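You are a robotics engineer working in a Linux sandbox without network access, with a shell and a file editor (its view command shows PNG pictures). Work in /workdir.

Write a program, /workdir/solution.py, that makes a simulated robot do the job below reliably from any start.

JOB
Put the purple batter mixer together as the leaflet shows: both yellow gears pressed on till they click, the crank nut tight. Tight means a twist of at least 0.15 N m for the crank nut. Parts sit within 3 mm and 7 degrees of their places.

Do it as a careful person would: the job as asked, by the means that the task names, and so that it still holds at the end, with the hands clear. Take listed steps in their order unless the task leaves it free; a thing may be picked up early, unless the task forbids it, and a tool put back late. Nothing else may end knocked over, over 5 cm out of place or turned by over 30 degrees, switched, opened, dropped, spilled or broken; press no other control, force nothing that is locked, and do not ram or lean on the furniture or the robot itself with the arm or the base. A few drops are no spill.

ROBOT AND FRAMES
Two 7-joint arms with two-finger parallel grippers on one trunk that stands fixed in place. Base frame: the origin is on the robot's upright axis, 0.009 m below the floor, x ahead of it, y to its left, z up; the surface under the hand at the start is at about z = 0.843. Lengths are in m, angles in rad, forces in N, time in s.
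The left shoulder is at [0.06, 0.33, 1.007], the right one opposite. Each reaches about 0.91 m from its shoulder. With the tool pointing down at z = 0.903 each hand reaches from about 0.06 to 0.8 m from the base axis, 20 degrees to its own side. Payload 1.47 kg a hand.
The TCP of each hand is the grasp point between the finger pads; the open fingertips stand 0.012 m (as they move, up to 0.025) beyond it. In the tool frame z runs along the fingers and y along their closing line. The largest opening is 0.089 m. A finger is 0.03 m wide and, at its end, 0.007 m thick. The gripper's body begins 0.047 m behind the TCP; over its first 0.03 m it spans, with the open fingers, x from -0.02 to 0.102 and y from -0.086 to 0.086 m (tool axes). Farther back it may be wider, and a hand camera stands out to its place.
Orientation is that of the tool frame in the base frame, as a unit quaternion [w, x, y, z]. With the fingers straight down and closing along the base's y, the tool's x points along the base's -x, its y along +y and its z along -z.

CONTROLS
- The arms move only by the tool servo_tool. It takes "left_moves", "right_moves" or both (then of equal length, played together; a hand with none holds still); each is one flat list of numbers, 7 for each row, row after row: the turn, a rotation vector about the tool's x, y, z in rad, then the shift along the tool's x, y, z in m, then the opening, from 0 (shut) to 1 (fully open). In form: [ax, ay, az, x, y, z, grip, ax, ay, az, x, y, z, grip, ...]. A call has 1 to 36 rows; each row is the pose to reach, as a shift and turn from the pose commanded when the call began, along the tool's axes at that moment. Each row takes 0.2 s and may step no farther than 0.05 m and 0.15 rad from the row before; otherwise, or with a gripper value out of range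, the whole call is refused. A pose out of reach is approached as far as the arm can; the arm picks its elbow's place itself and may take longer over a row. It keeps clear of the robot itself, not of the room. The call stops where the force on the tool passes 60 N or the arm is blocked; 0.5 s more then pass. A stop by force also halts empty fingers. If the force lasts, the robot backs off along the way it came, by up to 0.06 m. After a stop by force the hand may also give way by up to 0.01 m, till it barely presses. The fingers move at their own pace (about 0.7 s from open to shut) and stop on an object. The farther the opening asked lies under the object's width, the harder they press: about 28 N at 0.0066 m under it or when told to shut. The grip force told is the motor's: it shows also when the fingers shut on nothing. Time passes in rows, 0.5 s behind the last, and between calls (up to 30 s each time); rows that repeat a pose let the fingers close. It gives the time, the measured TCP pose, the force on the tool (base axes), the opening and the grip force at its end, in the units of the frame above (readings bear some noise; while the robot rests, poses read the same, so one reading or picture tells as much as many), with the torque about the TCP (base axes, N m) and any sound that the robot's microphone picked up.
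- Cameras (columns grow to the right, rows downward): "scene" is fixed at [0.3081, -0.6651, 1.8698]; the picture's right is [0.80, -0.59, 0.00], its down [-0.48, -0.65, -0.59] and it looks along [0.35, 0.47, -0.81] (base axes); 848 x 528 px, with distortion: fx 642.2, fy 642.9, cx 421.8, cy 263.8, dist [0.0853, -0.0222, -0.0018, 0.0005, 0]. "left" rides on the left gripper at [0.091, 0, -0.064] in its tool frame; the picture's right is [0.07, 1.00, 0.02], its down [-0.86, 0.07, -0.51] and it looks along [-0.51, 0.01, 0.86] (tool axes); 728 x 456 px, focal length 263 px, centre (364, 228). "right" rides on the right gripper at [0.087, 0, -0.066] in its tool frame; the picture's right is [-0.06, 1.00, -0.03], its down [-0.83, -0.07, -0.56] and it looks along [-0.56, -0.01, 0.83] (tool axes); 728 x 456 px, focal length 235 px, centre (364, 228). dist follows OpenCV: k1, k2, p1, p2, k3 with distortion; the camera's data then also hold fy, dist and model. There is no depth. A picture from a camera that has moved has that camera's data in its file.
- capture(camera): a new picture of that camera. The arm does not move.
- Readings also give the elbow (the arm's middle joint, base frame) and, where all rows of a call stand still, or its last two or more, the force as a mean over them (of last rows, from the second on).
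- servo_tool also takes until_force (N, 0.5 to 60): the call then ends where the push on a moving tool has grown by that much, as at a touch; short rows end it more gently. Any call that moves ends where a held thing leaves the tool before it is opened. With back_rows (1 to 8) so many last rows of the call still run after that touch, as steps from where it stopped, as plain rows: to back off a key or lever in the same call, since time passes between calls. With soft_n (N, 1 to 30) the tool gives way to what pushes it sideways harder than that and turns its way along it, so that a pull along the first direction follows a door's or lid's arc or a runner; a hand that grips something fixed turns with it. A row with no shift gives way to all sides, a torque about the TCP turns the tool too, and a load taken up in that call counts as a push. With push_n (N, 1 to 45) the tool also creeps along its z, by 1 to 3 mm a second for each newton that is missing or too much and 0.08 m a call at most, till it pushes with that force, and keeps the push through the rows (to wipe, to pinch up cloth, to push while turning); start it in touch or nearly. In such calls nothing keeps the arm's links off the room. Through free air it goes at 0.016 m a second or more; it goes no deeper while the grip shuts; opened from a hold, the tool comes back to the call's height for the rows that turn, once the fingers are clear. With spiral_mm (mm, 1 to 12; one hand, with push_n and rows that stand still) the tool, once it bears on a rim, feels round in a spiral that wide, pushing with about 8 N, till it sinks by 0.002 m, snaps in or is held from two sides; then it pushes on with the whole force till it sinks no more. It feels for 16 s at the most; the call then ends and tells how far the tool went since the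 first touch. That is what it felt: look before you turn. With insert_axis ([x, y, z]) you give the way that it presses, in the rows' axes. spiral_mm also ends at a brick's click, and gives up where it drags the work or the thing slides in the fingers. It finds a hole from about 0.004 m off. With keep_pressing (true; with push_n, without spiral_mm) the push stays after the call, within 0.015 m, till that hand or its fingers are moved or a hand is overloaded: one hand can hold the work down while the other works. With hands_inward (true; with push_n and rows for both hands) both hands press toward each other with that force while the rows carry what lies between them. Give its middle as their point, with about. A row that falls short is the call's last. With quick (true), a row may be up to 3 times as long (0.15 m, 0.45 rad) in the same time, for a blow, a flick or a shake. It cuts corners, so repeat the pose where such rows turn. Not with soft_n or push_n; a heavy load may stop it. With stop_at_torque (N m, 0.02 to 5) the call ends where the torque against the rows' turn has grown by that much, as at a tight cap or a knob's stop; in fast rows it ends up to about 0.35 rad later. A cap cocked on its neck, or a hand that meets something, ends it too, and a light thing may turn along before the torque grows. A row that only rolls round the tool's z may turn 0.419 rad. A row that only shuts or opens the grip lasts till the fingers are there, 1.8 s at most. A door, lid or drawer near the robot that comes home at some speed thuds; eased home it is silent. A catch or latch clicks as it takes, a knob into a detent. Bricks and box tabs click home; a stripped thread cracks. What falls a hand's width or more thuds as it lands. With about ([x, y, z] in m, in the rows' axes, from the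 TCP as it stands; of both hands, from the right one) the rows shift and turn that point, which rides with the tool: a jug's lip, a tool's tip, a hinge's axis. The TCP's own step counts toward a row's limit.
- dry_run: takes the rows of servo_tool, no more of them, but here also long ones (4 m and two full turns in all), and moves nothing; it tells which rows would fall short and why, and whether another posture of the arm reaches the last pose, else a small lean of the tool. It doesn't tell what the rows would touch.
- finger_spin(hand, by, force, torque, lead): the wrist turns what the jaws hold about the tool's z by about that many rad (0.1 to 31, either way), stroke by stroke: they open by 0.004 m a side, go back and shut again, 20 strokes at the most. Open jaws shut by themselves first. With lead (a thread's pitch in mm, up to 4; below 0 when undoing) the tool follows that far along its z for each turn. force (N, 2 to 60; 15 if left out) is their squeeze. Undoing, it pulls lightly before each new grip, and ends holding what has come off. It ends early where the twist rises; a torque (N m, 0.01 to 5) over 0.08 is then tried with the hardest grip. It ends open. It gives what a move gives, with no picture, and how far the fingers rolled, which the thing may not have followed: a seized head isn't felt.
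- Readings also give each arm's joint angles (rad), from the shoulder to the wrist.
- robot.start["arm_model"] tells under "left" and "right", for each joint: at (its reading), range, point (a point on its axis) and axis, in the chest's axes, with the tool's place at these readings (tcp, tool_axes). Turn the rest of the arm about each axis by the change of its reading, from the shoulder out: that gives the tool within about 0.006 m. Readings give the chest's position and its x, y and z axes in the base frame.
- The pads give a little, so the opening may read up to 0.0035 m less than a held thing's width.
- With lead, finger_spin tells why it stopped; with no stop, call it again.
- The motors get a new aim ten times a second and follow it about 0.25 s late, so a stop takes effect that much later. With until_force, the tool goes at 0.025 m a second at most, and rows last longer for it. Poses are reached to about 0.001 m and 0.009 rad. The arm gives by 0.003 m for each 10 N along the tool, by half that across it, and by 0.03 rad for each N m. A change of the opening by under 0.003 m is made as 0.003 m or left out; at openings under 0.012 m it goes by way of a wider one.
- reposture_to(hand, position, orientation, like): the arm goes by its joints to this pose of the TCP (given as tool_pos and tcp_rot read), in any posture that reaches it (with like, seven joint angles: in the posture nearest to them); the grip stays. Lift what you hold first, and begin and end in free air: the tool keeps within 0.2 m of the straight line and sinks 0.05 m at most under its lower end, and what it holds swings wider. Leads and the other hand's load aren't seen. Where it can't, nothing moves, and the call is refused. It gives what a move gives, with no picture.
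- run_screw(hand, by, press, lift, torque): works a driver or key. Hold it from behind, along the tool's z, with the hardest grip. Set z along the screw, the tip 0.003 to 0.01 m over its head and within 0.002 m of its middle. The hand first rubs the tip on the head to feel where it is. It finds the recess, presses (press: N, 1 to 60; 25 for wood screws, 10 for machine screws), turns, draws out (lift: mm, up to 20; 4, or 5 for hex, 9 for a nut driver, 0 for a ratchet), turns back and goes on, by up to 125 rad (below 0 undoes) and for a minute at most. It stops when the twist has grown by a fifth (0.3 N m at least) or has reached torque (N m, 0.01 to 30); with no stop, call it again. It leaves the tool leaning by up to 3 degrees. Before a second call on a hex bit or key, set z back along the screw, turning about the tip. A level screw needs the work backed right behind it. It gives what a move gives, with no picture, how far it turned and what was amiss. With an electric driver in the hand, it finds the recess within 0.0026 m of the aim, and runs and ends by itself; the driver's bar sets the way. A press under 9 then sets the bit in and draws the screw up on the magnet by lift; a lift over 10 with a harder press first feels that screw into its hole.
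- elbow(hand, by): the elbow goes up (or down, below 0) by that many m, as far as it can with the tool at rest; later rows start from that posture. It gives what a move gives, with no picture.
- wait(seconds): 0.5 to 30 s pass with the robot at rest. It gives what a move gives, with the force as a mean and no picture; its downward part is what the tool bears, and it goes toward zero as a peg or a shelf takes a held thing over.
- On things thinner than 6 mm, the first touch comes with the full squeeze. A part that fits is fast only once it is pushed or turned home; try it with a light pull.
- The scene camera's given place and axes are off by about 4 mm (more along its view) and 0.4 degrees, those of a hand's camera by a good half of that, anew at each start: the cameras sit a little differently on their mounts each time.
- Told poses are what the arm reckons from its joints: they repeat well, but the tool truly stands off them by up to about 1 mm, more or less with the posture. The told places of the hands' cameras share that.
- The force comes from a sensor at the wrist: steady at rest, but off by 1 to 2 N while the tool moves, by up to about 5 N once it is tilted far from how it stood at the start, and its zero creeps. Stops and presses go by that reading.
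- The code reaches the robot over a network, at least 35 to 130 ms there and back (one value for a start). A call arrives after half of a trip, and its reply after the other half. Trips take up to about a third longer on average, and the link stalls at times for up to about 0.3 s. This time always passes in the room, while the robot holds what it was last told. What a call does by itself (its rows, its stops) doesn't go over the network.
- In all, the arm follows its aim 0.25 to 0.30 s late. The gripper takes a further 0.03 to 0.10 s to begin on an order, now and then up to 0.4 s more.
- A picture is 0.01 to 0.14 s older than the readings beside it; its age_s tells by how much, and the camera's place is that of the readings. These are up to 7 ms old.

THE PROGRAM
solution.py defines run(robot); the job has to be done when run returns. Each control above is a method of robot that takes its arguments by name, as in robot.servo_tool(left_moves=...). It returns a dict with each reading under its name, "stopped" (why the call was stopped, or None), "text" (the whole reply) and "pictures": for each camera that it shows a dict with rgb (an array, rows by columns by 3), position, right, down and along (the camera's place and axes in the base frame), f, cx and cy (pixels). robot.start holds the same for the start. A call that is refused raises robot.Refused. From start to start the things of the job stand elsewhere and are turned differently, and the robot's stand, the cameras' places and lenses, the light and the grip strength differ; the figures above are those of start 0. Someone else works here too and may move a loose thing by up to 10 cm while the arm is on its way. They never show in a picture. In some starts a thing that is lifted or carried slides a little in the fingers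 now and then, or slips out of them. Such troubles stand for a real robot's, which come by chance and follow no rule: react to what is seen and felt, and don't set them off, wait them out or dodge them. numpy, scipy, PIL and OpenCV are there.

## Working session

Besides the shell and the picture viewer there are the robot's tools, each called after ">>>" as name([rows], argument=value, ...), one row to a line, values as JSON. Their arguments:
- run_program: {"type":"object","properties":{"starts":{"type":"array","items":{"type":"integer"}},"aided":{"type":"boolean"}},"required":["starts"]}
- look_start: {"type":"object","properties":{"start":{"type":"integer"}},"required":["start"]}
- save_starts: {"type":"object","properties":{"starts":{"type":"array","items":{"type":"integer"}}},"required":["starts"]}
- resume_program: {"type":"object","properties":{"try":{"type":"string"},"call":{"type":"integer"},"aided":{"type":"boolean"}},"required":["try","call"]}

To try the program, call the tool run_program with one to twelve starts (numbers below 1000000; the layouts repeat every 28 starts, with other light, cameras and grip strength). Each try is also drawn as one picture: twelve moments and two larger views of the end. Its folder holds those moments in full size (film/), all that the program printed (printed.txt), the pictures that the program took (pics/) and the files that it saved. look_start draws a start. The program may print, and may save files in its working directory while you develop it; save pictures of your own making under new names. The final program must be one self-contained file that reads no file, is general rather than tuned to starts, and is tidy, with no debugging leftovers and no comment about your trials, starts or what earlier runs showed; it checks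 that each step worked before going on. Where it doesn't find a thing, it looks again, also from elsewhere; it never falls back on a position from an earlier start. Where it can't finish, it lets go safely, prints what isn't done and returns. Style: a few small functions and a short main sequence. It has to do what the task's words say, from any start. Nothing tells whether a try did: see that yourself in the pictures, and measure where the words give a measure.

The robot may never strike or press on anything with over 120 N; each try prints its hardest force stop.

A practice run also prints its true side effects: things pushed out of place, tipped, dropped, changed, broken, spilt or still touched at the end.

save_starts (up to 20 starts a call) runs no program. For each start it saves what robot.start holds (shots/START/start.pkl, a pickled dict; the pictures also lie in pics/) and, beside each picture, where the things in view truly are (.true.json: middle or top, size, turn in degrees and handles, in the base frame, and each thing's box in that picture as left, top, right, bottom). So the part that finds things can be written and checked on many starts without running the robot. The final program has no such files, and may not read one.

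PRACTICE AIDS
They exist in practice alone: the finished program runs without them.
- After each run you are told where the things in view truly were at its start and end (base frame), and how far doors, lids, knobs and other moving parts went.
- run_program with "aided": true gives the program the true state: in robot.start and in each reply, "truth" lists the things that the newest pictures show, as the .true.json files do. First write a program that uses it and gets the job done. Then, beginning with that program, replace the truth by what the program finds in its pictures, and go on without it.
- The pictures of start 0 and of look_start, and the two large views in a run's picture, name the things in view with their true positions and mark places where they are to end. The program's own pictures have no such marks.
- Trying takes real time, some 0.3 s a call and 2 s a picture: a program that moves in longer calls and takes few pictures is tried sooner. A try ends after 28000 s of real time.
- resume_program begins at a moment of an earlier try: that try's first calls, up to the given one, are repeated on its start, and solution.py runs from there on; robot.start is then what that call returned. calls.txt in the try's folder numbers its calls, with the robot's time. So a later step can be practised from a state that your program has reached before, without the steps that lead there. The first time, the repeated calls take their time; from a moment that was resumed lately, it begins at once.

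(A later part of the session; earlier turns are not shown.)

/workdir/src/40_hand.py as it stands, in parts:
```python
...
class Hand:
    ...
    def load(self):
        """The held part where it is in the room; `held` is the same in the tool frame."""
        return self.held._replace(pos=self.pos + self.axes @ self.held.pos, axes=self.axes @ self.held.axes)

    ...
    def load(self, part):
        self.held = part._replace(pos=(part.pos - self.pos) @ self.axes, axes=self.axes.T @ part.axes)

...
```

```bash
cd /workdir && cat src/05_edges.py src/06_shapes.py src/10_view.py src/20_match.py
```

```text
# ---------------------------------------------------------------- outlines, in mm at a bowl of 150 x 95 mm
# An edge is a point, a direction, a radius (for the side of a cylinder), the change of Lab colour from its outside
# to its inside, and the face that it borders: the top, the bottom or none.

ANY, LIGHT, DARK = (0, 0, 0), (1, 0, 0), (-1, 0, 0)
PURPLE, GREEN, YELLOW = (-0.3, 0.85, -0.5), (-0.3, -0.8, 0.6), (0.3, 0, 1)


def ring(radius, z, sense=ANY, count=24, x=0):
    a = np.arange(count) * 2 * np.pi / count
    return np.array([[x + radius * c, radius * s, z, -s, c, 0, 0, *sense, 1] for c, s in zip(np.cos(a), np.sin(a))])


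def line(a, b, sense=ANY, count=6, radius=0):
    way = np.subtract(b, a)
    return np.array([[*(a + way * (k + 0.5) / count), *unit(way), radius, *sense, radius == 0] for k in range(count)])


def square(half, z, sense=ANY, count=5):
    corners = [(-half, -half, z), (half, -half, z), (half, half, z), (-half, half, z)]
    return np.vstack([line(corners[k - 1], corners[k], sense, count) for k in range(4)])


def wire(radius, corners, sense=ANY, count=2):
    pairs = [*itertools.pairwise(corners), *itertools.pairwise(corners[::-1])]
    return np.vstack([line(a, b, sense, count, radius) for a, b in pairs])


def rod(radius, z0, z1, sense=ANY, count=6, x=0):
    return wire(radius, [(x, 0, z0), (x, 0, z1)], sense, count)


def around(count, edges):
    turns = (turned(2 * np.pi * k / count).T for k in range(count))
    return np.vstack([np.c_[edges[:, :3] @ turn, edges[:, 3:6] @ turn, edges[:, 6:]] for turn in turns])


def teeth(count, root, tip, z, sense):
    flanks = line((root, -1.7, z), (tip, -0.7, z), sense, 2), line((tip, 0.7, z), (root, 1.7, z), sense, 2)
    return around(count, np.vstack(flanks))


def under(edges):
    """The same edges as those of a bottom face."""
    return edges * (1, 1, 1, -1, -1, -1, 1, 1, 1, 1, -1)


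def shifted(edges, x, z):
    return edges + np.r_[x, 0, z, np.zeros(8)]


SOCKET_Z, RIM_Z, LID_Z, BOSS_Z, POST_Z = 25.2, 95, 88.7, 15.5, 70
SIDES = (34.5, -34.5)
RIM = ring(75, RIM_Z, PURPLE, 48)
SOCKETS = np.vstack([ring(8, SOCKET_Z, LIGHT, 20, x) for x in SIDES])
DISC = ring(76.5, 13.5, LIGHT, 60)
HOLES = np.vstack([ring(3.2, BOSS_Z, DARK, 12, x) for x in SIDES])
BOSSES = np.vstack([ring(10.25, BOSS_Z, LIGHT, 20, x) for x in SIDES])
POST = rod(3.75, 42, 66, ANY, 8)
HUB = np.vstack([ring(3, 20, DARK, 16), ring(7.8, 20, YELLOW, 20)])


class Kind(NamedTuple):
    name: str
    edges: np.ndarray       # what the cameras see of it
    bulk: np.ndarray        # what must not be run into
    colour: tuple = ANY     # its telling patch of colour,
    mark: tuple = ()        # with that patch's place and radius
    falls: tuple = ()       # the tilts at which it rests, other than upright
    period: float = 0       # the turn after which it fits again; 0 if it is round
    grip: tuple = ()        # its width between the pads, and the fingertips' height at even turns round it
    fallen_grip: tuple = ()     # that width, and x and z of the pads' middle, when it lies


BOWL = Kind("bowl", np.vstack([RIM, ring(72, RIM_Z, DARK, 60), SOCKETS]), np.vstack([ring(74, RIM_Z, count=90), SOCKETS]))
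BEATER = Kind("beater",
              np.vstack([rod(2.9, 2, 22), rod(2.9, 30, 60, count=4), rod(2.9, 85, 116), rod(6, 66, 81, LIGHT, 10),
                         ring(6, 82, LIGHT, 24), under(ring(6, 65, LIGHT, 24)),
                         ring(2.5, 118, count=12), under(ring(2.5, 0, count=12)),
                         around(4, wire(1.2, [(5, 0, 25.5), (17, 0, 27), (20.5, 0, 33), (20.5, 0, 47), (8, 0, 61.5)]))]),
              np.vstack([line((0, 0, -3), (0, 0, 121), count=20), *(ring(19, z, count=12) for z in (27, 38, 49))]),
              LIGHT, (0, 0, 73.5, 7), (1.3, 1.45, 1.6, 1.8), 0, (12, (69,) * 16), (12, 0, 86))
LID = Kind("lid", np.vstack([DISC, HOLES, BOSSES, POST]),
           np.vstack([DISC, ring(70, 0, count=40), ring(35, BOSS_Z), ring(4, POST_Z, count=6)]
                     + [line((-22, y, 40), (22, y, 40)) for y in (-58, 58)]),
           LIGHT, (0, 0, 13, 70), (), np.pi, (7.5, (30,) * 16))
GEAR = Kind("small gear",
            np.vstack([HUB, teeth(10, 9.5, 13, 5, YELLOW), rod(7.8, 10, 20, YELLOW, 4), under(ring(3, 0, DARK, 16)),
                       under(teeth(10, 9.5, 13, 0, YELLOW))]),
            np.vstack([ring(13.3, 0, count=12), ring(13.3, 8, count=12), ring(7.8, 20, count=8)]),
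            YELLOW, (0, 0, 9, 10), (1.6, 2.0, np.pi), 0, (15.6, (10,) * 16), (25, 0, 14))
DRIVE = Kind("drive gear",
             np.vstack([square(4.15, 40, DARK, 8), teeth(20, 21, 24.5, 8, GREEN), under(teeth(20, 21, 24.5, 0, GREEN)),
                        rod(13.5, 10, 24, GREEN, 4), rod(8, 26, 40, GREEN, 4)]),
             np.vstack([ring(24.8, 0), ring(24.8, 8), ring(13.5, 24, count=12), square(7.4, 40, count=2)]),
             GREEN, (0, 0, 10, 20), (2.05, np.pi), np.pi / 2, (14.8, (26.5,) * 4), (49, 0, 14))
CRANK = Kind("crank",
             np.vstack([square(7.75, 16, DARK, 7), square(12.45, 16), line((16, -7, 6), (44, -7, 6)),
                        line((44, 7, 6), (16, 7, 6)), rod(9.2, 12, 32, PURPLE, x=56), ring(9, 34, PURPLE, 16, 56)]),
             np.vstack([square(12.5, 0, count=3), square(12.5, 16, count=3), line((12, 0, 0), (67, 0, 0)),
                        ring(9.2, 36, count=8, x=56)]),
             PURPLE, (56, 0, 22, 10), (1.6, -1.6), np.pi, (25, (3, 8) * 2), (18.5, 56, 27))
NUT = Kind("crank nut",
           np.vstack([ring(4.05, 16, DARK, 16), ring(5.6, 16, YELLOW, 20), ring(13, 15, PURPLE, 30),
                      rod(13, 1, 15, PURPLE, 4), under(ring(13, 1, PURPLE, 30))]),
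           np.vstack([ring(13, 0, count=12), ring(13, 16, count=12)]),
           PURPLE, (0, 0, 8, 12), (np.pi / 2,), 0, (25.5, (3,) * 16), (25.5, 0, 14))


# ---------------------------------------------------------------- pictures

def sample(image, pixels):
    """Bilinear values of an image at an array of pixels; zero outside it."""
    flat = pixels.reshape(-1, 2).astype(np.float32)
    rows = np.resize(flat, (len(flat) // 200 + 1, 200, 2))
    values = cv2.remap(image, rows, None, cv2.INTER_LINEAR)
    return values.reshape(-1, *image.shape[2:])[:len(flat)].reshape(pixels.shape[:-1] + image.shape[2:])


class View:
    """A picture, balanced so that the table is mid grey, with its camera and that camera's mounting error."""

    def __init__(self, picture, error, table, hidden=()):
        self.data, self.error = picture, error
        rgb = picture["rgb"].astype(np.float32)
        self.open = np.ones(rgb.shape[:2], np.uint8)
        for corners in hidden:
            cv2.fillConvexPoly(self.open, cv2.convexHull(self.project(corners).astype(np.int32)), 0)
        pixels = self.project(lattice((0.33, -0.4, table), (0.8, 0.4, table + 0.001), 0.01))
        shown = sample(rgb, pixels)[sample(self.open, pixels) > 0]
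        grey = shown[np.ptp(shown, axis=1) < 0.3 * shown.mean(1)]
        rgb *= 0.45 / (np.median(grey, axis=0) if len(grey) > 50 else np.median(rgb[self.open > 0]))
        self.lab = cv2.cvtColor(cv2.GaussianBlur(np.minimum(rgb, 1), (0, 0), 0.7), cv2.COLOR_RGB2Lab)

    def frame(self):
        told = np.array([self.data[k] for k in ("right", "down", "along")])
        return self.data["position"] + self.error[:3] @ told, cv2.Rodrigues(self.error[3:])[0] @ told

    def project(self, points):
        centre, frame = self.frame()
        d, local = self.data, (points - centre) @ frame.T
        depth = np.maximum(local[..., 2], 0.004)
        x, y = np.clip(local[..., 0] / depth, -30, 30), np.clip(local[..., 1] / depth, -30, 30)
        if "dist" in d:
            k1, k2, p1, p2, k3 = d["dist"]
            r = np.minimum(x * x + y * y, 1.5)
            gain = 1 + r * (k1 + r * (k2 + r * k3)) + 2 * (p1 * y + p2 * x)
            x, y = x * gain + p2 * r, y * gain + p1 * r
        return np.stack([d["cx"] - 0.5 + d["f"] * x, d["cy"] - 0.5 + d.get("fy", d["f"]) * y], -1)

    def shows(self, point):
        return sample(self.open, self.project(point[None]))[0] > 0

    def pixels(self, length, point):
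        """How many pixels a length at this point covers."""
        return length * self.data["f"] / np.linalg.norm(point - self.data["position"])

    def tinted(self, colour, size=0):
        """Where the picture shows a colour; LIGHT means lighter than what lies within `size` pixels."""
        light, a, b = cv2.split(self.lab)
        if colour == LIGHT:
            ground = cv2.morphologyEx(light, cv2.MORPH_OPEN, np.ones((int(size) + 3,) * 2))
            ground = np.maximum(ground, np.float32(np.interp(size, (60, 150), (38, 54))))
            return cv2.dilate(np.clip((light - ground) / 16, 0, 1) * (np.hypot(a, b) < 14), None)
        masks = {PURPLE: (a > 11) & (b < -0.25 * a) & (b > -1.2 * a), GREEN: (a < -11) & (b > 4),
                 YELLOW: (b > 20) & (b > 0.6 * light) & (a < 0.3 * b)}
        return masks[colour].astype(np.float32)

    def busy(self):
        """Where the picture shows something other than bare table."""
        light, a, b = cv2.split(cv2.GaussianBlur(self.lab, (0, 0), 1.0))
        detail = np.abs(light - cv2.GaussianBlur(light, (0, 0), 3))
        odd = (detail > 0.4 + 3 * np.median(detail)) | (np.hypot(a, b) > 11) | (abs(light - 50) > 22)
        labels = ndimage.label(cv2.morphologyEx(odd.astype(np.uint8), cv2.MORPH_CLOSE, np.ones((21, 21))) == 0)[0]
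        return ((labels == 0) | (np.bincount(labels.ravel())[labels] < labels.size / 20)).astype(np.float32)


# ---------------------------------------------------------------- matching outlines to pictures

class Body(NamedTuple):
    """A part in the room: its foot point, its axes, and its scale across and along its own axis."""
    kind: Kind
    pos: np.ndarray
    axes: np.ndarray
    scale: np.ndarray

    def at(self, x=0.0, y=0.0, z=0.0):
        return self.pos + self.axes @ (self.scale[[0, 0, 1]] * (x, y, z))

    def points(self, edges):
        return self.pos[..., None, :] + edges[:, :3] * self.scale[[0, 0, 1]] @ np.swapaxes(self.axes, -1, -2)

    def moved(self, change, basis=np.eye(3)):
        """Shifted (3), turned (3) and rescaled (2) by `change`; a list of changes gives as many bodies in one."""
        change = np.asarray(change, float)
        turn = Rotation.from_rotvec(change[..., 3:6] @ basis.T).as_matrix()
        gain = 1 + change[6:8] if change.shape == (8,) else 1
        pos = self.mark + turn @ (self.pos - self.mark) + change[..., :3] @ basis.T
        return Body(self.kind, pos, turn @ self.axes, self.scale * gain)

    def showing(self, *edges):
        return self._replace(kind=self.kind._replace(edges=np.vstack(edges)))

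    @property
    def mark(self):
        return self.at(*self.kind.mark[:3])

    @property
    def bulk(self):
        return self.points(self.kind.bulk)

    @property
    def yaw(self):
        return heading(self.axes[:, 0])

    @property
    def tilt(self):
        return np.arccos(np.clip(self.axes[2, 2], -1, 1))


def outline(body, view):
    """Pixels of the body's edges in a view, and the picture's inward normals there; zero where an edge is hidden."""
    edges, points = body.kind.edges, body.points(body.kind.edges)
    along, sight = edges[:, 3:6] @ np.swapaxes(body.axes, -1, -2), view.frame()[0] - points
    points = points + unit(np.cross(along, sight)) * edges[:, 6:7] * body.scale[0]
    face = edges[:, 10:] * body.axes[..., None, :, 2]
    flank_shows = ((np.cross(along, face) * sight).sum(-1) > 0) & (edges[:, 7] > -1)
    sign = np.where((face * sight).sum(-1) >= 0, 1.0, -1.0 * flank_shows)
    pixels = view.project(points)
    tangent = unit(view.project(points + 1e-4 * along) - pixels)
    return pixels, tangent[..., ::-1] * (1, -1) * (sign * sample(view.open, pixels))[..., None]


def contrast(body, view, pixels, normals, gap):
    """The step in colour across the outline, counted in the sense that each edge should have."""
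    step = sample(view.lab, pixels + gap * normals) - sample(view.lab, pixels - gap * normals)
    sense = body.kind.edges[:, 7:10]
    return np.where(sense.any(1), (step * sense).sum(-1), np.maximum(np.linalg.norm(step, axis=-1) - 2, 0))


def search(body, views, changes, gap=0.001, basis=np.eye(3)):
    """The one of the changed bodies whose outline the views show best."""
    scores = []
    for chunk in np.array_split(changes, len(changes) * len(body.kind.edges) // 100000 + 1):
        bodies, score = body.moved(chunk, basis), np.zeros(len(chunk))
        for view in views:
            strength = contrast(body, view, *outline(bodies, view), max(1.3, view.pixels(gap, body.mark)))
            score += np.maximum(np.tanh(strength / 12), -0.2).sum(1)
        scores.append(score)
    return body.moved(changes[np.concatenate(scores).argmax()], basis)


def grid(*ranges):
    """All combinations of up to six ranges (shifts, then turns) as changes for `search`."""
    ranges += (0,) * (6 - len(ranges))
    return np.stack(np.meshgrid(*ranges), -1).reshape(-1, 6).astype(float)


def nearest_edges(body, view, reach):
    """Per outline point: its pixel, its normal, the way along the normal to the picture's edge, and a weight."""
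    pixels, normals = outline(body, view)
    steps = np.arange(-reach, reach + 0.1, 0.5)
    profile = contrast(body, view, pixels + steps[:, None, None] * normals, normals, 1.0)
    left, mid, right = profile[:-2], profile[1:-1], profile[2:]
    peaks = np.tanh(mid / 12) * ((mid > left) & (mid >= right) & (mid > 2.5))
    best = (peaks * (1 - 0.5 * (steps[1:-1, None] / reach) ** 2)).argmax(0), np.arange(len(pixels))
    way = steps[1:-1][best[0]] + 0.25 * (right - left)[best] / np.maximum((2 * mid - left - right)[best], 1e-6)
    return pixels, normals, np.clip(way, -reach, reach), peaks[best]


def refine(body, views, freedom, reach=4, basis=np.eye(3), cameras=()):
    """Least-squares fit of the outline to the views; `freedom` is the doubt in the body's shift, turn and scale.

    The mounting errors listed in `cameras` are fitted along with it, in place."""
    doubt = np.r_[freedom, np.zeros(8 - len(freedom)), np.tile(MOUNT_DOUBT, len(cameras))]
    free, start = np.flatnonzero(doubt), [error.copy() for error in cameras]

    def apply(x):
        for k, error in enumerate(cameras):
            error[:] = start[k] + (x * doubt)[8 + 6 * k:14 + 6 * k]
        return body.moved((x * doubt)[:8], basis)

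    x = np.zeros(len(doubt))
    for band in (reach, reach, (reach + 2) // 2, 2, 2):
        found = [nearest_edges(apply(x), view, band) for view in views]
        pixels, normals, way, weight = (np.concatenate(part) for part in zip(*found))
        nudged = (apply(x + 1e-3 * np.eye(len(x))[k]) for k in free)
        slope = np.array([((np.concatenate([outline(b, v)[0] for v in views]) - pixels) * normals).sum(1) / 1e-3
                          for b in nudged])
        step = np.zeros(len(free))
        for width in band * np.array([1, 0.5, 0.25, 0.25]):
            trust = slope * weight / (1 + ((way - step @ slope) / width) ** 2) ** 2
            step = np.linalg.solve(trust @ slope.T + np.eye(len(free)), trust @ way - x[free])
        x[free] += step
    return apply(x)


def support(body, views):
    """The share of the body's outline that the views show."""
    hits = total = 0
    for view in views:
        _, normals, way, weight = nearest_edges(body, view, 2)
        hits += (np.minimum(2 * weight, 1) * (abs(way) < 1.2)).sum()
        total += normals.any(1).sum()
    return hits / max(total, len(body.kind.edges) / 2)


def track(body, views):
    """The body fitted anew where it has moved by a few mm at most."""
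    near, lean = span(0.006, 0.0015), 0.1 * (body.tilt > 0.2)
    body = search(body, views, grid(near, near, span(0.003, 0.003), 0, 0, span(0.06, 0.06)), 0.0015)
    return refine(body, views, (0.003, 0.003, 0.002, lean, lean, 0.05), reach=5)
```

```bash
cd /workdir && cat src/30_find.py src/35_room.py dev/hook.py dev/b.sh dev/l.sh dev/q.py dev/sub.py dev/o.py dev/c.py dev/p1.py
```

```text
# ---------------------------------------------------------------- finding things

SURE, LIKELY = 0.55, 0.33       # shares of an outline that have to show


def votes(points, views, images, doubt=0.7):
    """The mean of the images at the points, over the views that show them; lowered where those are few."""
    total, count = np.zeros(points.shape[:-1]), np.full(points.shape[:-1], doubt)
    for view, image in zip(views, images):
        values = sample(cv2.merge([image * view.open, view.open.astype(np.float32)]), view.project(points))
        total, count = total + values[..., 0], count + values[..., 1]
    return total / count


def fit_sockets(bowl, views):
    """The bowl with this rim, turned and made as high as its two sockets show."""
    sockets = search(bowl.showing(SOCKETS), views, grid(0, 0, span(0.014, 0.002), 0, 0, span(1.57, 0.04)), 0.002)
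    rim = bowl.at(z=RIM_Z)
    height = (rim - sockets.at(z=SOCKET_Z))[2] / (RIM_Z - SOCKET_Z)
    return Body(BOWL, rim - UP * RIM_Z * height, sockets.axes, np.array([bowl.scale[0], height]))


def find_bowl(views, ceiling):
    """The bowl, whose foot gives the table's height and whose size gives that of all parts."""
    points = lattice((0.15, -0.7, ceiling - 0.55), (1.1, 0.7, ceiling - 0.1), 0.015)
    score = ndimage.gaussian_filter(votes(points, views, [v.tinted(PURPLE) for v in views]) ** 2, 2.5)
    bowl = Body(BOWL, points.reshape(-1, 3)[score.argmax()] - 0.05 * UP, np.eye(3), np.full(2, 0.001)).showing(RIM)
    bowl = search(bowl, views, grid(span(0.03, 0.006), span(0.03, 0.006), span(0.04, 0.008)), 0.011)
    bowl = refine(bowl, views, (0.01, 0.01, 0.01, 0, 0, 0, 0.1), reach=12)
    return refine(fit_sockets(bowl, views), views, BOWL_DOUBT, reach=5)


def patches(kind, views, points):
    """The places near a lattice's points where the views agree on the kind's patch of colour, the clearest first."""
    radius, step = kind.mark[3] / 1000, points[1, 0, 0, 0] - points[0, 0, 0, 0]
    heights = [view.data["position"][2] - points[0, 0, 0, 2] for view in views]
    images = [view.tinted(kind.colour, 4 * radius * view.data["f"] / h) for view, h in zip(views, heights)]
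    score, width = votes(points, views, images) ** 2, np.array([1, 1, 0]) * radius / step
    score = ndimage.gaussian_filter(score, 0.5 * width) - ndimage.gaussian_filter(score, 1.5 * width)
    peaks = (score == ndimage.maximum_filter(score, 3 * width + (3, 3, 11))) & (score > 0.02)
    crowding = votes(points[:, :, :1], views, [view.busy for view in views])
    score *= 1.1 - ndimage.gaussian_filter(crowding, width + (5, 5, 0))
    for point in points[peaks][np.argsort(-score[peaks])]:
        near = lattice(point - 1.6 * radius, point + 1.7 * radius, radius / 5)
        middle = np.average(near.reshape(-1, 3), 0, votes(near, views, images).ravel() ** 8 + 1e-12)
        yield np.r_[middle[:2], point[2]] if kind is LID else middle


def pose_at(body, views, table):
    """The best fit of the body, in any heading, with its patch of colour about where it is now."""
    air = body.bulk[:, 2].min() - table
    if abs(air) < (0.008 if body.tilt else 0.02):
        body = body._replace(pos=body.pos - air * UP)
    wide, fine, lean = 0.002 + body.kind.mark[3] / 12000, span(0.003, 0.001), 0.1 * (body.tilt > 0)
    body = search(body, views, grid(0, 0, 0, 0, 0, span(3.14, 0.05)), 0.002)
    body = search(body, views, grid(span(2 * wide, wide / 2), span(2 * wide, wide / 2)), wide)
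    body = search(body, views, grid(fine, fine, 0, 0, 0, span(0.1, 0.05)))
    body = search(body, views, grid(0, 0, 0, 0, 0, span(3.14, 0.03)), basis=body.axes)
    body = search(body, views, grid(fine, fine, span(0.004, 0.002)))
    return refine(body, views, (0.003, 0.003, 0.003, lean, lean, 0.05))


def find_parts(kind, views, bowl, low, high, count, known=()):
    """Up to `count` parts of a kind, other than the known ones, that the views show between two corners."""
    found, table = [], bowl.pos[2]
    points = lattice((*low, table + 0.008), (*high, table + 0.18), (0.006, 0.006, 0.01))
    for mark in itertools.islice(patches(kind, views, points), 14):
        near, fits = sorted((view for view in views if view.shows(mark)), key=lambda v: -v.pixels(1, mark))[:5], []
        for tilt in (0, *kind.falls) if len(near) > 1 else ():
            body = Body(kind, np.zeros(3), turned(0, tilt), bowl.scale)
            body = body._replace(pos=mark - body.mark)
            if body.bulk[:, 2].min() > table - 0.02:
                body = pose_at(body, near, table)
                odd = 0.05 * (tilt != 0 and kind is not BEATER) + 0.1 * (body.bulk[:, 2].min() > table + 0.02)
                fits.append((support(body, near) - odd, body))
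        found += fits
        best = distinct(found, known)[:count]
        if sum(score > SURE for score, _ in best) == count:
            break
    return [body for score, body in distinct(found, known)[:count] if score > LIKELY]


def distinct(fits, known):
    """The best of each cluster of (score, body), the surest first, but for those that are known bodies."""
    kept = []
    for score, body in sorted(fits, key=lambda fit: -fit[0]):
        if all(np.linalg.norm(body.mark - other.mark) > 0.018 for other in [*known, *(b for _, b in kept)]):
            kept.append((score, body))
    return kept


# ---------------------------------------------------------------- what is in the way

CORNER, CELL, BARRED = np.array([0.1, -0.8]), 0.0025, 100
COLUMNS = lattice((*CORNER + 0.005, 0), (1.1, 0.8, 0.265), 0.01)


def skyline(views, table):
    """Over a 1 cm grid: the greatest height of things that the views allow, and where the table lies bare."""
    share = votes(COLUMNS + table * UP, views, [view.busy for view in views], 1e-3)
    gaps = np.cumsum(ndimage.maximum_filter(share, (1, 1, 2)) < 0.75, 2)
    labels = ndimage.label(ndimage.binary_opening(share[..., 0] < 0.75, iterations=2))[0]
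    bare = labels == np.bincount(labels[25:65, 50:110].ravel(), minlength=2)[1:].argmax() + 1
    top = cv2.fillConvexPoly(np.zeros(bare.shape), cv2.convexHull(np.argwhere(bare.T).astype(np.int32)), 1)
    return 0.01 * (gaps < 3).sum(2) * (share[..., 0] > 0.75) * ndimage.binary_erosion(top, iterations=2), bare


def footprint(body, margin):
    """The cells of the 1 cm grid that lie under a body or within `margin` of it."""
    corners = cv2.convexHull(((body.bulk[:, :2] - CORNER) / 0.01).astype(np.int32)[:, ::-1].copy())
    covered = cv2.fillConvexPoly(np.zeros(COLUMNS.shape[:2]), corners, 1)
    return ndimage.distance_transform_edt(covered == 0) <= margin / 0.01


def cells(points):
    index = np.clip(((points[..., :2] - CORNER) / CELL).astype(int), 0, (399, 639))
    return index[..., 0], index[..., 1]


def grown(heights, sideways, upward):
    disc = cv2.getStructuringElement(cv2.MORPH_ELLIPSE, (2 * round(sideways / CELL) + 1,) * 2)
    return cv2.dilate((heights + upward * (heights > 0)).astype(np.float32), disc)


class Room:
    """Height maps of the known bodies, which bar the way, and of the other things, whose heights are upper bounds."""

    def __init__(self, table, clutter, bodies):
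        known, clutter = np.zeros((400, 640)), np.kron(clutter, np.ones((4, 4)))
        for body in bodies:
            np.maximum.at(known, cells(body.bulk), body.bulk[:, 2] - table)
        both = np.maximum(known, clutter)
        self.table, self.for_arm = table, grown(both, 0.05, 0.05)
        self.levels = [(BARRED, grown(known, 0.004, 0)), (1.5, grown(clutter, 0.005, 0.005)),
                       (0.3, grown(both, 0.01, 0.006)), (0.1, grown(both, 0.022, 0.018))]

    def cost(self, hand, poses, width, held=None):
        """For each pose: how near the hand, its load and its arm come to things and to the ends of the arm's reach."""
        shape = hand_shape(width) if held is None else np.vstack([hand_shape(width), held.bulk])
        points = poses[:, None, :3] + shape @ np.swapaxes(tool_axes(poses), 1, 2) - self.table * UP
        where = cells(points)
        cost = sum(weight * np.sqrt((points[..., 2] < heights[where]).sum(1)) for weight, heights in self.levels)
        strain, links = hand.arm(poses)
        height = links[..., 2] - self.table
        return cost + strain + 3 * (height < self.for_arm[cells(links)]).sum(1) + BARRED * (height < 0.065).any(1)


# ---- development hooks
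import pickle, time, traceback, os
LOG, SHOTS, FITS, TRUTH = open('log.txt', 'w'), [], [], [[]]
NAMES={'beater':'wire beater','lid':'mixer lid','small gear':'small gear','drive gear':'drive gear','crank':'mixer crank','crank nut':'crank nut','bowl':'mixer bowl'}
MID={'beater':(0,0,59),'lid':(0,0,35),'small gear':(0,0,10),'drive gear':(0,0,20),'crank':(27.4,0,18),'crank nut':(0,0,8),'bowl':(0,0,47.5)}
def log(*a): print(*a, file=LOG, flush=True)
def r(x, n=1, k=1000): return np.round(np.asarray(x, float) * k, n).tolist()
def off(b):
    c = b.at(*MID[b.kind.name]); ts = [t for t in TRUTH[0] if t['name'] == NAMES[b.kind.name]]
    s = f'{b.kind.name} at {r(c, 0)} yaw {np.degrees(b.yaw):.0f} tilt {np.degrees(b.tilt):.0f}'
    if not ts: return s
    t = min(ts, key=lambda t: np.linalg.norm(c - t['centre']))
    return s + f' ERR {r(c - t["centre"])} true yaw {t["yaw"]} tilt {t["tilt"]}'
def wrapped(owner, name, after=None, before=None):
    get, put = (owner.__getitem__, owner.__setitem__) if isinstance(owner, dict) else (lambda n: getattr(owner, n), lambda n, v: setattr(owner, n, v))
    f = get(name)
    def g(*a, **k):
        if before: before(*a, **k)
        out = f(*a, **k)
        if after: after(out, *a, **k)
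        return out
    put(name, g)
CALLS = [0]
def _read(_, s, rep):
    if rep.get('truth'): TRUTH[0] = rep['truth']
    extra = [l[:150] for l in rep['text'].split('\n') if not l.startswith(('left_', 'right_', 'chest', 't:', 'truth')) and 'joints allow' not in l and 'icture' not in l]
    log('   .', CALLS[0], rep.get('t'), s.side[0], r(s.pos), r(s.pose[3:], 3, 1), 'F', rep[s.side + '_ft_force'], 'T', rep[s.side + '_wrist_torque'], 'w', r(s.width), 'q', r(rep[s.side + '_joint angles'], 1, 1), 'e', rep[s.side + '_elbow'][2], extra or '')
def _view(_, s, picture, error, table, hidden=()):
    s.n = len(SHOTS); SHOTS.append((picture, error, table, hidden))
def draw(tag, bodies, views, size=300):
    for v in views:
        px = np.vstack([outline(b, v)[0][outline(b, v)[1].any(1)] for b in bodies] + [v.project(bodies[0].mark[None])])
        c = (px.min(0) + px.max(0)) / 2; h = min(400, np.ptp(px, axis=0).max() / 2 + 15); k = size / 2 / h
        im = cv2.warpAffine(v.data['rgb'][:, :, ::-1], np.array([[k, 0, size / 2 - k * c[0]], [0, k, size / 2 - k * c[1]]]), (size, size), flags=cv2.INTER_CUBIC)
        im = np.clip(im * (215 / max(60, np.percentile(im, 99.5))), 0, 255).astype(np.uint8)
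        for q in (px - c) * k + size / 2: cv2.circle(im, (int(round(q[0])), int(round(q[1]))), 1, (0, 0, 255), -1)
        cv2.putText(im, f'{tag} #{v.n}', (3, 14), 0, 0.5, (255, 255, 0), 2)
        os.makedirs('fits', exist_ok=True); cv2.imwrite(f'fits/{v.n:03d}.png', im)
    FITS.append((tag, [(b.kind.name, b.pos, b.axes, b.scale) for b in bodies], [v.n for v in views], TRUTH[0]))
G, LAST = globals(), {}
wrapped(Hand, 'read', _read); wrapped(View, '__init__', _view)
wrapped(Hand, 'look', lambda v, *a: LAST.update(view=v))
wrapped(Trouble, '__init__', lambda _, s, *a: log('TROUBLE', CALLS[0], *a))
wrapped(Bench, 'calibrate', lambda _, s, V: log('calibrated', off(s.mixer), r(s.mixer.scale, 3), [r(h.error) for h in s.hands]))
wrapped(Bench, 'take_stock', lambda _, s, V: ([log('stock', off(b), '%.2f' % support(b, V)) for b in s.loose], LAST.update(clutter=s.clutter, bare=s.bare)))
wrapped(Bench, 'plan', lambda p, s, part, step: log('plan', CALLS[0], part.kind.name, '%.1f' % p.cost, p.hand.side, r(p.grip, 2, 1), p.rest and r(p.rest.pos, 0)))
wrapped(Bench, 'track_part', lambda b, s, part, V: (draw('part', [b], V), log('part', [v.n for v in V], off(b), 'moved', r(b.mark - part.mark), '%.2f' % support(b, V))))
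wrapped(Bench, 'track_mixer', lambda d, s, V: (draw('mixer', [s.mixer], V[:3]), log('mixer', [v.n for v in V], off(s.mixer), 'moved', r(d), '%.2f' % support(s.mixer, V))))
wrapped(G, 'check_grip', lambda _, h, V: (draw('held', [h.load], [LAST['view']]), log('held', LAST['view'].n, off(h.load), 'slid', r(h.held.mark - LAST['held'].mark), r(Rotation.from_matrix(h.held.axes @ LAST['held'].axes.T).as_rotvec()), '%.2f' % support(h.load, [LAST['view']]))), lambda h, V: LAST.update(held=h.held))
wrapped(G, 'lower', lambda _, b, h, pose, d: log('lowered', CALLS[0], r(h.pos - pose[:3])))
wrapped(G, 'push_home', lambda _, h, s, pose: log('home', CALLS[0], r(h.pos - pose[:3])))
wrapped(G, 'screw_on', lambda _, b, h, pose: log('tight', CALLS[0], r(h.pos - pose[:3])))
class Counted:
    def __init__(s, robot): s.robot = robot
    def __getattr__(s, n):
        f = getattr(s.robot, n)
        if n in ('start', 'Refused'): return f
        def g(**k):
            CALLS[0] += 1
            try: return f(**k)
            except s.robot.Refused as e: log('REFUSED', n, str(e)[:300]); raise
        return g
_run = run
def run(robot):
    t0 = time.process_time()
    try: _run(Counted(robot))
    except Exception: log(traceback.format_exc()); raise
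    finally:
        pickle.dump((SHOTS, FITS, LAST.get('clutter'), LAST.get('bare')), open('views.pkl', 'wb')); log('cpu', time.process_time() - t0)
#!/bin/bash
cd /workdir; cat src/*.py "$@" dev/hook.py > solution.py; python3 -m py_compile solution.py
#!/bin/bash
# summary of a run's log
grep -v '^   \.' runs/$1/log.txt | cut -c1-${2:-170}
import sys,re
a,b=int(sys.argv[2]),int(sys.argv[3]); f=len(sys.argv)>4
for l in open(f'/workdir/runs/{sys.argv[1]}/log.txt'):
    m=re.match(r'   \. (\d+) (\S+) (\w) (\[.*?\]) (\[.*?\]) F (\[.*?\]) T (\[.*?\]) w (\S+) q (\[.*?\]) e (\S+) (.*)',l)
    if m and a<=int(m[1])<=b:
        j=lambda s,n:','.join(f'{x:.{n}f}' for x in eval(s))
        print(m[1],m[3],j(m[4],int(f)),j(m[5],2),*(('F',j(m[6],0),'T',j(m[7],2),'w',m[8]) if f else ('q',j(m[9],1),m[10][:4])),m[11].replace('; the commanded pose is now the measured one','').replace(' hand out of reach, approached as far as the arm can','')[:130])
import glob
def sub(f,a,b):
    f=glob.glob(f'/workdir/src/{f}*')[0] if f[0].isdigit() else '/workdir/'+f
    s=open(f).read(); assert s.count(a)==1,(f,a,s.count(a)); open(f,'w').write(s.replace(a,b))
def between(f,a,z,b):
    f=glob.glob(f'/workdir/src/{f}*')[0] if f[0].isdigit() else '/workdir/'+f
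    s=open(f).read(); assert s.count(a)==1,(f,a,s.count(a)); i=s.index(a); j=s.index(z,i+1) if z else len(s); open(f,'w').write(s[:i]+b+s[j:])
# offline replay helpers
import sys; sys.path[:0]=['/workdir/dev']
exec(open('/workdir/dev/h.py').read())
for f in sorted(glob.glob('/workdir/src/*.py')): exec(open(f).read())
KINDS={k.name:k for k in (BOWL,BEATER,LID,GEAR,DRIVE,CRANK,NUT)}
NAMES={'beater':'wire beater','lid':'mixer lid','small gear':'small gear','drive gear':'drive gear','crank':'mixer crank','crank nut':'crank nut','bowl':'mixer bowl'}
MID={'beater':(0,0,59),'lid':(0,0,35),'small gear':(0,0,10),'drive gear':(0,0,20),'crank':(27.4,0,18),'crank nut':(0,0,8),'bowl':(0,0,47.5)}
def r(x, n=1, k=1000): return np.round(np.asarray(x, float) * k, n).tolist()
def replay(run):
    S,F,C,B=pickle.load(open(f'/workdir/runs/{run}/views.pkl','rb'))
    return (lambda n: View(*S[n])),[(tag,Body(KINDS[b[0][0]],*b[0][1:]),ns,T) for tag,b,ns,T in F],C,B
def err(b,T):
    c=b.at(*MID[b.kind.name]); ts=[t for t in T if t['name']==NAMES[b.kind.name]]
    if not ts: return np.full(3,np.nan),np.nan
    t=min(ts,key=lambda t:np.linalg.norm(c-t['centre'])); return c-t['centre'],np.degrees(b.tilt)-t['tilt']
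exec(open('/workdir/dev/o.py').read())
ims=[]
for run in sys.argv[1:]:
    V,F,C,B=replay(run); s=int(run.split('start')[1])%28
    ims.append(hmap(C,B,s,V(8).data and pickle.load(open(f'/workdir/runs/{run}/views.pkl','rb'))[0][-1][2],4))
mont(ims,'/workdir/tmp/v.png',2)
# offline planner check from the truth
import sys; sys.path[:0]=['/workdir/dev']
exec(open('/workdir/dev/h.py').read())
for f in sorted(glob.glob('/workdir/src/*.py')): exec(open(f).read())
NAMES={'beater':'wire beater','lid':'mixer lid','small gear':'small gear','drive gear':'drive gear','crank':'mixer crank','crank nut':'crank nut'}
MID={'beater':(0,0,59),'lid':(0,0,35),'small gear':(0,0,10),'drive gear':(0,0,20),'crank':(27,0,18),'crank nut':(0,0,8)}
class R: pass
for s in map(int,sys.argv[1:]):
    T=truth(s)
    if 'mixer bowl' not in T: continue
    rb=R(); rb.start=pickle.load(open(f'/workdir/shots/{s}/start.pkl','rb')); B=Bench(rb); t=T['mixer bowl'][0]; B.table=t['foot_top_z'][0]
    B.mixer=Body(BOWL,np.r_[t['centre'][:2],B.table],turned(np.radians(t['yaw'])),np.array([t['size'][0]/150,t['size'][2]/95]))
    B.bare=(COLUMNS[...,0,0]>.3)&(COLUMNS[...,0,0]<.8)&(abs(COLUMNS[...,0,1])<.5)
    for k in (BEATER,LID,GEAR,DRIVE,CRANK,NUT):
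        for t in T.get(NAMES[k.name],[])[:2]:
            b=Body(k,np.zeros(3),turned(np.radians(t['yaw']),np.radians(t['tilt'])),B.mixer.scale); B.loose.append(b._replace(pos=t['centre']-b.at(*MID[k.name])))
    o=[]; t0=time.time()
    for step in STEPS:
        w=''
        for _ in range(3):
            ps=[B.plan(p,step) for p in B.loose if p.kind is step.kind]
            if not ps: break
            p=min(ps,key=lambda p:p.cost); w+=f'{p.hand.side[0].upper()}{p.cost:.0f}/{p.grip[4]:.1f}'+'>'*bool(p.rest)
            B.replace(p.part,*([p.rest._replace(pos=p.rest.pos-.012*UP)] if p.rest else []))
            if not p.rest: break
        o.append(w); B.done.append(step)
    print(s,*o,'t%.0f'%(time.time()-t0))
```

```bash
cd /workdir && bash dev/l.sh 020_start10 | grep -v '^plan' | tail -32; ls -la --time-style=full-iso runs/020_start10 | head -20; tail -3 runs/020_start10/calls.txt | cut -c1-200
```

```text
mixer [46, 47, 48] bowl at [693.0, -34.0, 818.0] yaw 13 tilt 0 ERR [0.7, -0.2, 0.7] true yaw 13.0 tilt 0 moved 2.0 0.68
held 48 small gear at [728.0, -24.0, 958.0] yaw -151 tilt 0 ERR [0.4, 0.1, 5.4] true yaw 10.0 tilt 0 slid [2.9, 0.8, -3.8] [5.1, 0.0, -6.8] 0.28
lowered 269 [0.1, 0.1, 6.8]
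home 271 [4.7, -4.4, 4.5]
part [49, 50, 51] small gear at [783.0, -179.0, 782.0] yaw 72 tilt 0 ERR [0.5, 2.2, 3.4] true yaw -162.0 tilt 0 moved [0.4, 1.3, 2.7] 0.94
part [52, 53, 54] small gear at [425.0, 125.0, 779.0] yaw -1 tilt 0 ERR [-0.6, 0.4, 0.3] true yaw 125.0 tilt 0 moved [-0.1, -0.5, -3.4] 0.74
mixer [55, 56, 57] bowl at [696.0, -34.0, 818.0] yaw 7 tilt 0 ERR [1.1, 0.9, 0.8] true yaw 13.0 tilt 0 moved 3.4 0.60
held 57 small gear at [637.0, -63.0, 954.0] yaw -18 tilt 0 ERR [-0.3, 1.0, 0.6] true yaw 109.0 tilt 0 slid [-0.0, 0.4, 0.2] [-0.1, -0.3, 12.4] 0.40
lowered 332 [0.4, -0.0, 1.0]
home 334 [2.2, -0.2, -1.5]
part [58, 59, 60] drive gear at [493.0, 38.0, 789.0] yaw 21 tilt 0 ERR [-0.4, 0.7, 0.1] true yaw -159.0 tilt 0 moved [-0.2, 0.4, -0.7] 0.67
mixer [61, 62, 63] bowl at [696.0, -35.0, 818.0] yaw 12 tilt 0 ERR [-0.0, -0.0, 0.8] true yaw 13.0 tilt 0 moved 0.9 0.83
held 63 drive gear at [656.0, -55.0, 964.0] yaw -83 tilt 0 ERR [-0.7, 1.2, 0.7] true yaw 97.0 tilt 0 slid [0.0, 0.4, 0.1] [-1.3, -0.6, 10.8] 0.53
lowered 372 [0.2, 0.3, -1.1]
home 374 [-0.7, -0.3, -1.1]
part [64, 65, 66] crank at [641.0, -238.0, 788.0] yaw 39 tilt 0 ERR [-0.0, 1.1, 0.6] true yaw 38.0 tilt 0 moved [-0.5, 0.8, 0.2] 0.73
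mixer [67, 68, 69] bowl at [696.0, -35.0, 818.0] yaw 12 tilt 0 ERR [-0.3, -0.1, 0.7] true yaw 13.0 tilt 0 moved 0.3 0.75
held 69 crank at [685.0, -29.0, 981.0] yaw 12 tilt 0 ERR [-1.1, 0.5, -0.7] true yaw 13.0 tilt 0 slid [-0.1, 1.3, 1.0] [-0.7, -0.7, 5.9] 0.52
lowered 410 [0.1, -0.2, -1.2]
home 412 [0.5, 0.0, -1.3]
part [70, 71, 72] crank nut at [708.0, 145.0, 777.0] yaw 18 tilt 0 ERR [-0.2, -0.4, 0.3] true yaw 103.0 tilt 0 moved [0.4, -0.3, -0.8] 0.94
mixer [73, 74, 75] bowl at [697.0, -36.0, 818.0] yaw 12 tilt 0 ERR [0.8, -0.6, 1.2] true yaw 13.0 tilt 0 moved 1.3 0.64
held 75 crank nut at [675.0, -16.0, 957.0] yaw -63 tilt 0 ERR [-0.6, 0.2, 0.3] true yaw 22.0 tilt 0 slid [0.0, 0.4, -0.3] [-0.0, -0.1, 0.0] 0.83
lowered 453 [-0.1, -0.2, 2.9]
TROUBLE 638 the nut doesn't get tight
TROUBLE 642 the left hand didn't get to its pose
TROUBLE 645 the left hand didn't get to its pose
TROUBLE 648 the left hand didn't get to its pose
TROUBLE 651 the left hand didn't get to its pose
TROUBLE 654 the left hand didn't get to its pose
TROUBLE 655 the part slipped out of the fingers
cpu 49.507004718000005
total 76164
drwxr-xr-x  5 agent agent     4096 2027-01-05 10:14:33.894433281 +0000 .
drwxr-xr-x 35 agent agent     4096 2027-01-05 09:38:14.490353626 +0000 ..
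-rw-r--r--  1 agent agent    14217 1970-01-01 00:00:00.000000000 +0000 calls.txt
drwxr-xr-x  2 agent agent     4096 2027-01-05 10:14:33.842433279 +0000 film
-rw-r--r--  1 agent agent  1434410 1970-01-01 00:00:00.000000000 +0000 film.png
drwxr-xr-x  2 agent agent     4096 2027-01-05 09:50:31.702380570 +0000 fits
-rw-r--r--  1 agent agent   111075 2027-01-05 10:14:07.626432321 +0000 log.txt
drwxr-xr-x  2 agent agent     4096 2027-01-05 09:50:31.571439655 +0000 pics
-rw-r--r--  1 agent agent      365 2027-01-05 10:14:07.593982103 +0000 printed.txt
-rw-r--r--  1 agent agent    61916 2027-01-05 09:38:14.498415948 +0000 solution.py
-rw-r--r--  1 agent agent 76326574 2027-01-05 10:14:07.626432321 +0000 views.pkl
653 1228.8 s servo_tool
654 1230.5 s servo_tool
655 1231.8 s servo_tool
```

```bash
cd /workdir && python3 dev/q.py 020_start10 267 273 f; python3 dev/q.py 020_start10 331 335 f; python3 dev/q.py 020_start10 452 480 f; df -h /workdir | tail -1; du -sh runs
```

```text
267 l 725.4,-25.7,942.4 0.23,0.65,-0.00 F -1,1,-0 T -0.09,-0.12,-0.09 w 16.4 ['left: row 1']
268 l 723.8,-26.5,931.3 0.23,0.65,0.00 F -1,1,-0 T -0.12,-0.14,-0.10 w 16.4 
269 l 724.7,-26.3,915.1 0.23,0.65,0.00 F -1,1,1 T -0.06,-0.10,-0.08 w 16.4 ["stopped in row 16 (left hand): the force on the tool changed by as much as was asked; the commanded pose now lies on the row's l
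270 l 728.4,-31.2,912.9 0.25,0.69,-0.03 F -4,2,3 T 0.08,0.04,-0.07 w 16.4 ['heard: snap', 'stops so far: 1', 'stopped in row 16 (left hand): the arm was blocked']
271 l 729.3,-30.8,912.8 0.25,0.69,-0.04 F -1,1,1 T -0.02,-0.03,-0.09 w 16.4 ['stops so far: 1']
272 l 729.6,-31.7,911.7 0.25,0.69,-0.04 F -1,1,-0 T -0.09,-0.14,-0.10 w 30.4 ['stops so far: 1']
273 l 729.8,-31.4,938.7 0.25,0.69,-0.04 F -2,0,-0 T -0.06,-0.19,-0.08 w 30.4 ['stops so far: 1']
331 r 659.4,-38.9,932.1 0.41,0.00,-0.01 F -0,-1,-0 T 0.08,0.00,-0.01 w 16.4 ['stops so far: 1']
332 r 659.9,-38.3,910.2 0.41,-0.00,-0.01 F 0,-1,0 T 0.12,0.02,0.00 w 16.4 ['stops so far: 1', "stopped in row 18 (right hand): the force on the tool changed by as much as was asked; the commanded pose now
333 r 661.8,-36.8,907.5 0.41,0.03,-0.01 F -17,-9,46 T -0.21,0.47,-0.03 w 16.1 ['heard: snap', 'stops so far: 1']
334 r 661.7,-38.5,907.7 0.41,0.01,-0.01 F 3,-0,1 T 0.05,-0.26,0.00 w 16.1 ['stops so far: 1']
335 r 660.2,-37.9,906.6 0.41,0.00,-0.01 F -0,-1,1 T 0.07,0.00,-0.01 w 30.4 ['stops so far: 1']
452 l 696.8,-35.3,977.2 -0.63,0.25,-0.00 F -1,1,-0 T -0.14,-0.11,-0.01 w 27.9 ['stops so far: 1']
453 l 697.2,-35.8,953.2 -0.63,0.25,-0.00 F -1,1,1 T -0.07,-0.10,0.01 w 27.9 ['stops so far: 1', "stopped in row 20 (left hand): the force on the tool changed by as much as was asked; the commanded pose now 
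454 l 697.2,-35.8,953.1 -1.28,0.26,0.00 F -1,-0,10 T 0.12,0.11,0.03 w 27.9 ['stops so far: 1']
455 l 696.9,-35.5,953.1 -1.28,0.25,0.00 F -1,1,1 T -0.10,-0.13,0.02 w 27.9 ['stops so far: 1']
456 l 698.3,-36.1,952.8 -1.28,0.25,-0.01 F -1,0,0 T -0.07,-0.12,0.03 w 40.0 ['stops so far: 1']
457 l 697.4,-34.7,953.3 -0.53,0.25,-0.00 F -1,1,-0 T -0.11,-0.16,0.01 w 40.0 ['stops so far: 1']
458 l 697.4,-34.2,953.0 0.27,0.26,-0.00 F -1,1,0 T -0.16,-0.11,-0.05 w 40.0 ['stops so far: 1']
459 l 697.0,-35.2,953.4 0.27,0.26,-0.00 F -1,1,1 T -0.06,-0.13,-0.02 w 27.6 ['stops so far: 1']
460 l 697.3,-35.8,952.9 -1.28,0.26,0.00 F -1,2,10 T -0.01,0.02,0.03 w 27.6 ['stops so far: 1']
461 l 697.6,-35.9,953.0 -1.28,0.25,-0.00 F -2,1,1 T -0.12,-0.18,0.02 w 27.6 ['stops so far: 1']
462 l 697.2,-35.9,952.8 -1.28,0.24,0.00 F -1,1,0 T -0.09,-0.17,0.04 w 40.0 ['stops so far: 1']
463 l 696.9,-36.2,952.8 -0.58,0.25,-0.00 F -1,1,0 T -0.16,-0.13,-0.01 w 40.0 ['stops so far: 1']
464 l 698.2,-35.6,953.3 0.22,0.25,-0.00 F -1,1,-0 T -0.12,-0.10,-0.04 w 40.0 ['stops so far: 1']
465 l 698.0,-35.8,953.0 0.22,0.25,0.00 F -1,1,-0 T -0.10,-0.16,-0.04 w 27.9 ['stops so far: 1']
466 l 697.6,-36.5,952.7 -1.27,0.26,0.00 F -1,0,10 T -0.12,0.07,0.04 w 27.9 ['stops so far: 1']
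467 l 697.4,-36.5,952.7 -1.28,0.25,-0.00 F -1,1,1 T -0.18,-0.21,0.03 w 27.9 ['stops so far: 1']
468 l 696.8,-36.2,952.2 -1.28,0.25,0.00 F -1,1,0 T -0.10,-0.13,0.03 w 40.3 ['stops so far: 1']
469 l 697.0,-36.6,953.2 -0.58,0.25,-0.00 F -1,1,-0 T -0.11,-0.16,-0.01 w 40.3 ['stops so far: 1']
470 l 697.8,-36.5,952.2 0.23,0.25,-0.01 F -1,1,0 T -0.12,-0.16,-0.04 w 40.3 ['stops so far: 1']
471 l 697.8,-36.3,952.2 0.23,0.25,-0.01 F -1,1,-0 T -0.10,-0.17,-0.04 w 28.5 ['stops so far: 1']
472 l 698.5,-37.0,951.7 -0.86,0.27,-0.00 F -7,4,26 T -0.12,0.02,0.03 w 28.5 ['stops so far: 1']
473 l 698.4,-37.1,951.5 -1.28,0.28,0.01 F -3,1,24 T -0.03,0.14,0.06 w 28.5 ['stops so far: 1']
474 l 698.4,-36.4,951.5 -1.28,0.25,0.00 F -1,0,2 T -0.14,-0.39,0.04 w 28.5 ['stops so far: 1']
475 l 697.4,-36.2,950.4 -1.28,0.25,-0.01 F -1,0,0 T -0.02,-0.17,0.04 w 39.7 ['stops so far: 1']
476 l 697.1,-36.8,951.1 -0.58,0.25,-0.01 F -2,0,0 T -0.03,-0.24,0.03 w 39.7 ['stops so far: 1']
477 l 698.6,-38.0,950.8 0.22,0.25,-0.01 F -1,1,-0 T -0.08,-0.18,-0.03 w 39.7 ['stops so far: 1']
478 l 698.5,-38.1,951.0 0.22,0.25,-0.01 F -1,0,0 T -0.07,-0.17,-0.01 w 28.8 ['stops so far: 1']
479 l 699.1,-37.9,950.5 -0.86,0.28,-0.00 F -5,2,26 T -0.04,0.09,0.05 w 28.8 ['stops so far: 1']
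480 l 699.3,-37.9,950.2 -1.28,0.28,0.01 F -3,1,25 T -0.07,-0.11,0.06 w 28.8 ['stops so far: 1']
/dev/vda        252G  2.6G   79G   4% /
962M	runs
```

```bash
cd /workdir && python3 - <<'E'
import json,glob,collections
c=collections.defaultdict(list)
for s in range(28):
    seen=set()
    for f in glob.glob(f'shots/{s}/**/*.true.json',recursive=True):
        d=json.load(open(f)); d=d if isinstance(d,list) else d.get('things',d)
        for t in d:
            if t['name'] in seen: continue
            seen.add(t['name']); c[t['name']].append((s,t))
for n,l in c.items():
    hs=[t['size'][2] for s,t in l if 'size' in t and len(t['size'])>2]
    xs=[t['centre'][0] for s,t in l if 'centre' in t]
    print(n,len(l),'h',max(hs) if hs else None,'x',(min(xs),max(xs)) if xs else None)
E
ls runs/020_start10/film
```

```text
mixer bowl 26 h 0.099 x (0.38, 0.725)
wire beater 26 h 0.122 x (0.43, 0.787)
mixer lid 26 h 0.073 x (0.386, 0.774)
drive gear 26 h 0.041 x (0.342, 0.861)
mixer crank 26 h 0.037 x (0.43, 0.827)
small gear 26 h 0.021 x (0.409, 0.782)
crank nut 26 h 0.017 x (0.372, 0.924)
flour cup 2 h 0.104 x (0.407, 0.49)
beater holder 24 h 0.031 x (0.416, 0.694)
coffee crock 4 h 0.179 x (0.4, 0.864)
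tall jar 3 h 0.184 x (0.464, 0.623)
plastic beaker 5 h 0.141 x (0.342, 0.594)
pepper mill 5 h 0.251 x (0.264, 0.826)
batter mixer leaflet 1 h 0.219 x (0.858, 0.858)
stoneware beaker 2 h 0.094 x (0.573, 0.71)
slotted wooden block 1 h 0.151 x (0.489, 0.489)
tumbler 4 h 0.096 x (0.442, 0.662)
plastic bottle 2 h 0.2 x (0.695, 0.701)
preserving jar 1 h 0.149 x (0.424, 0.424)
00_0s.png
01_36s.png
02_83s.png
03_127s.png
04_204s.png
05_287s.png
06_442s.png
07_605s.png
08_747s.png
09_877s.png
10_1093s.png
11_1232s.png
```

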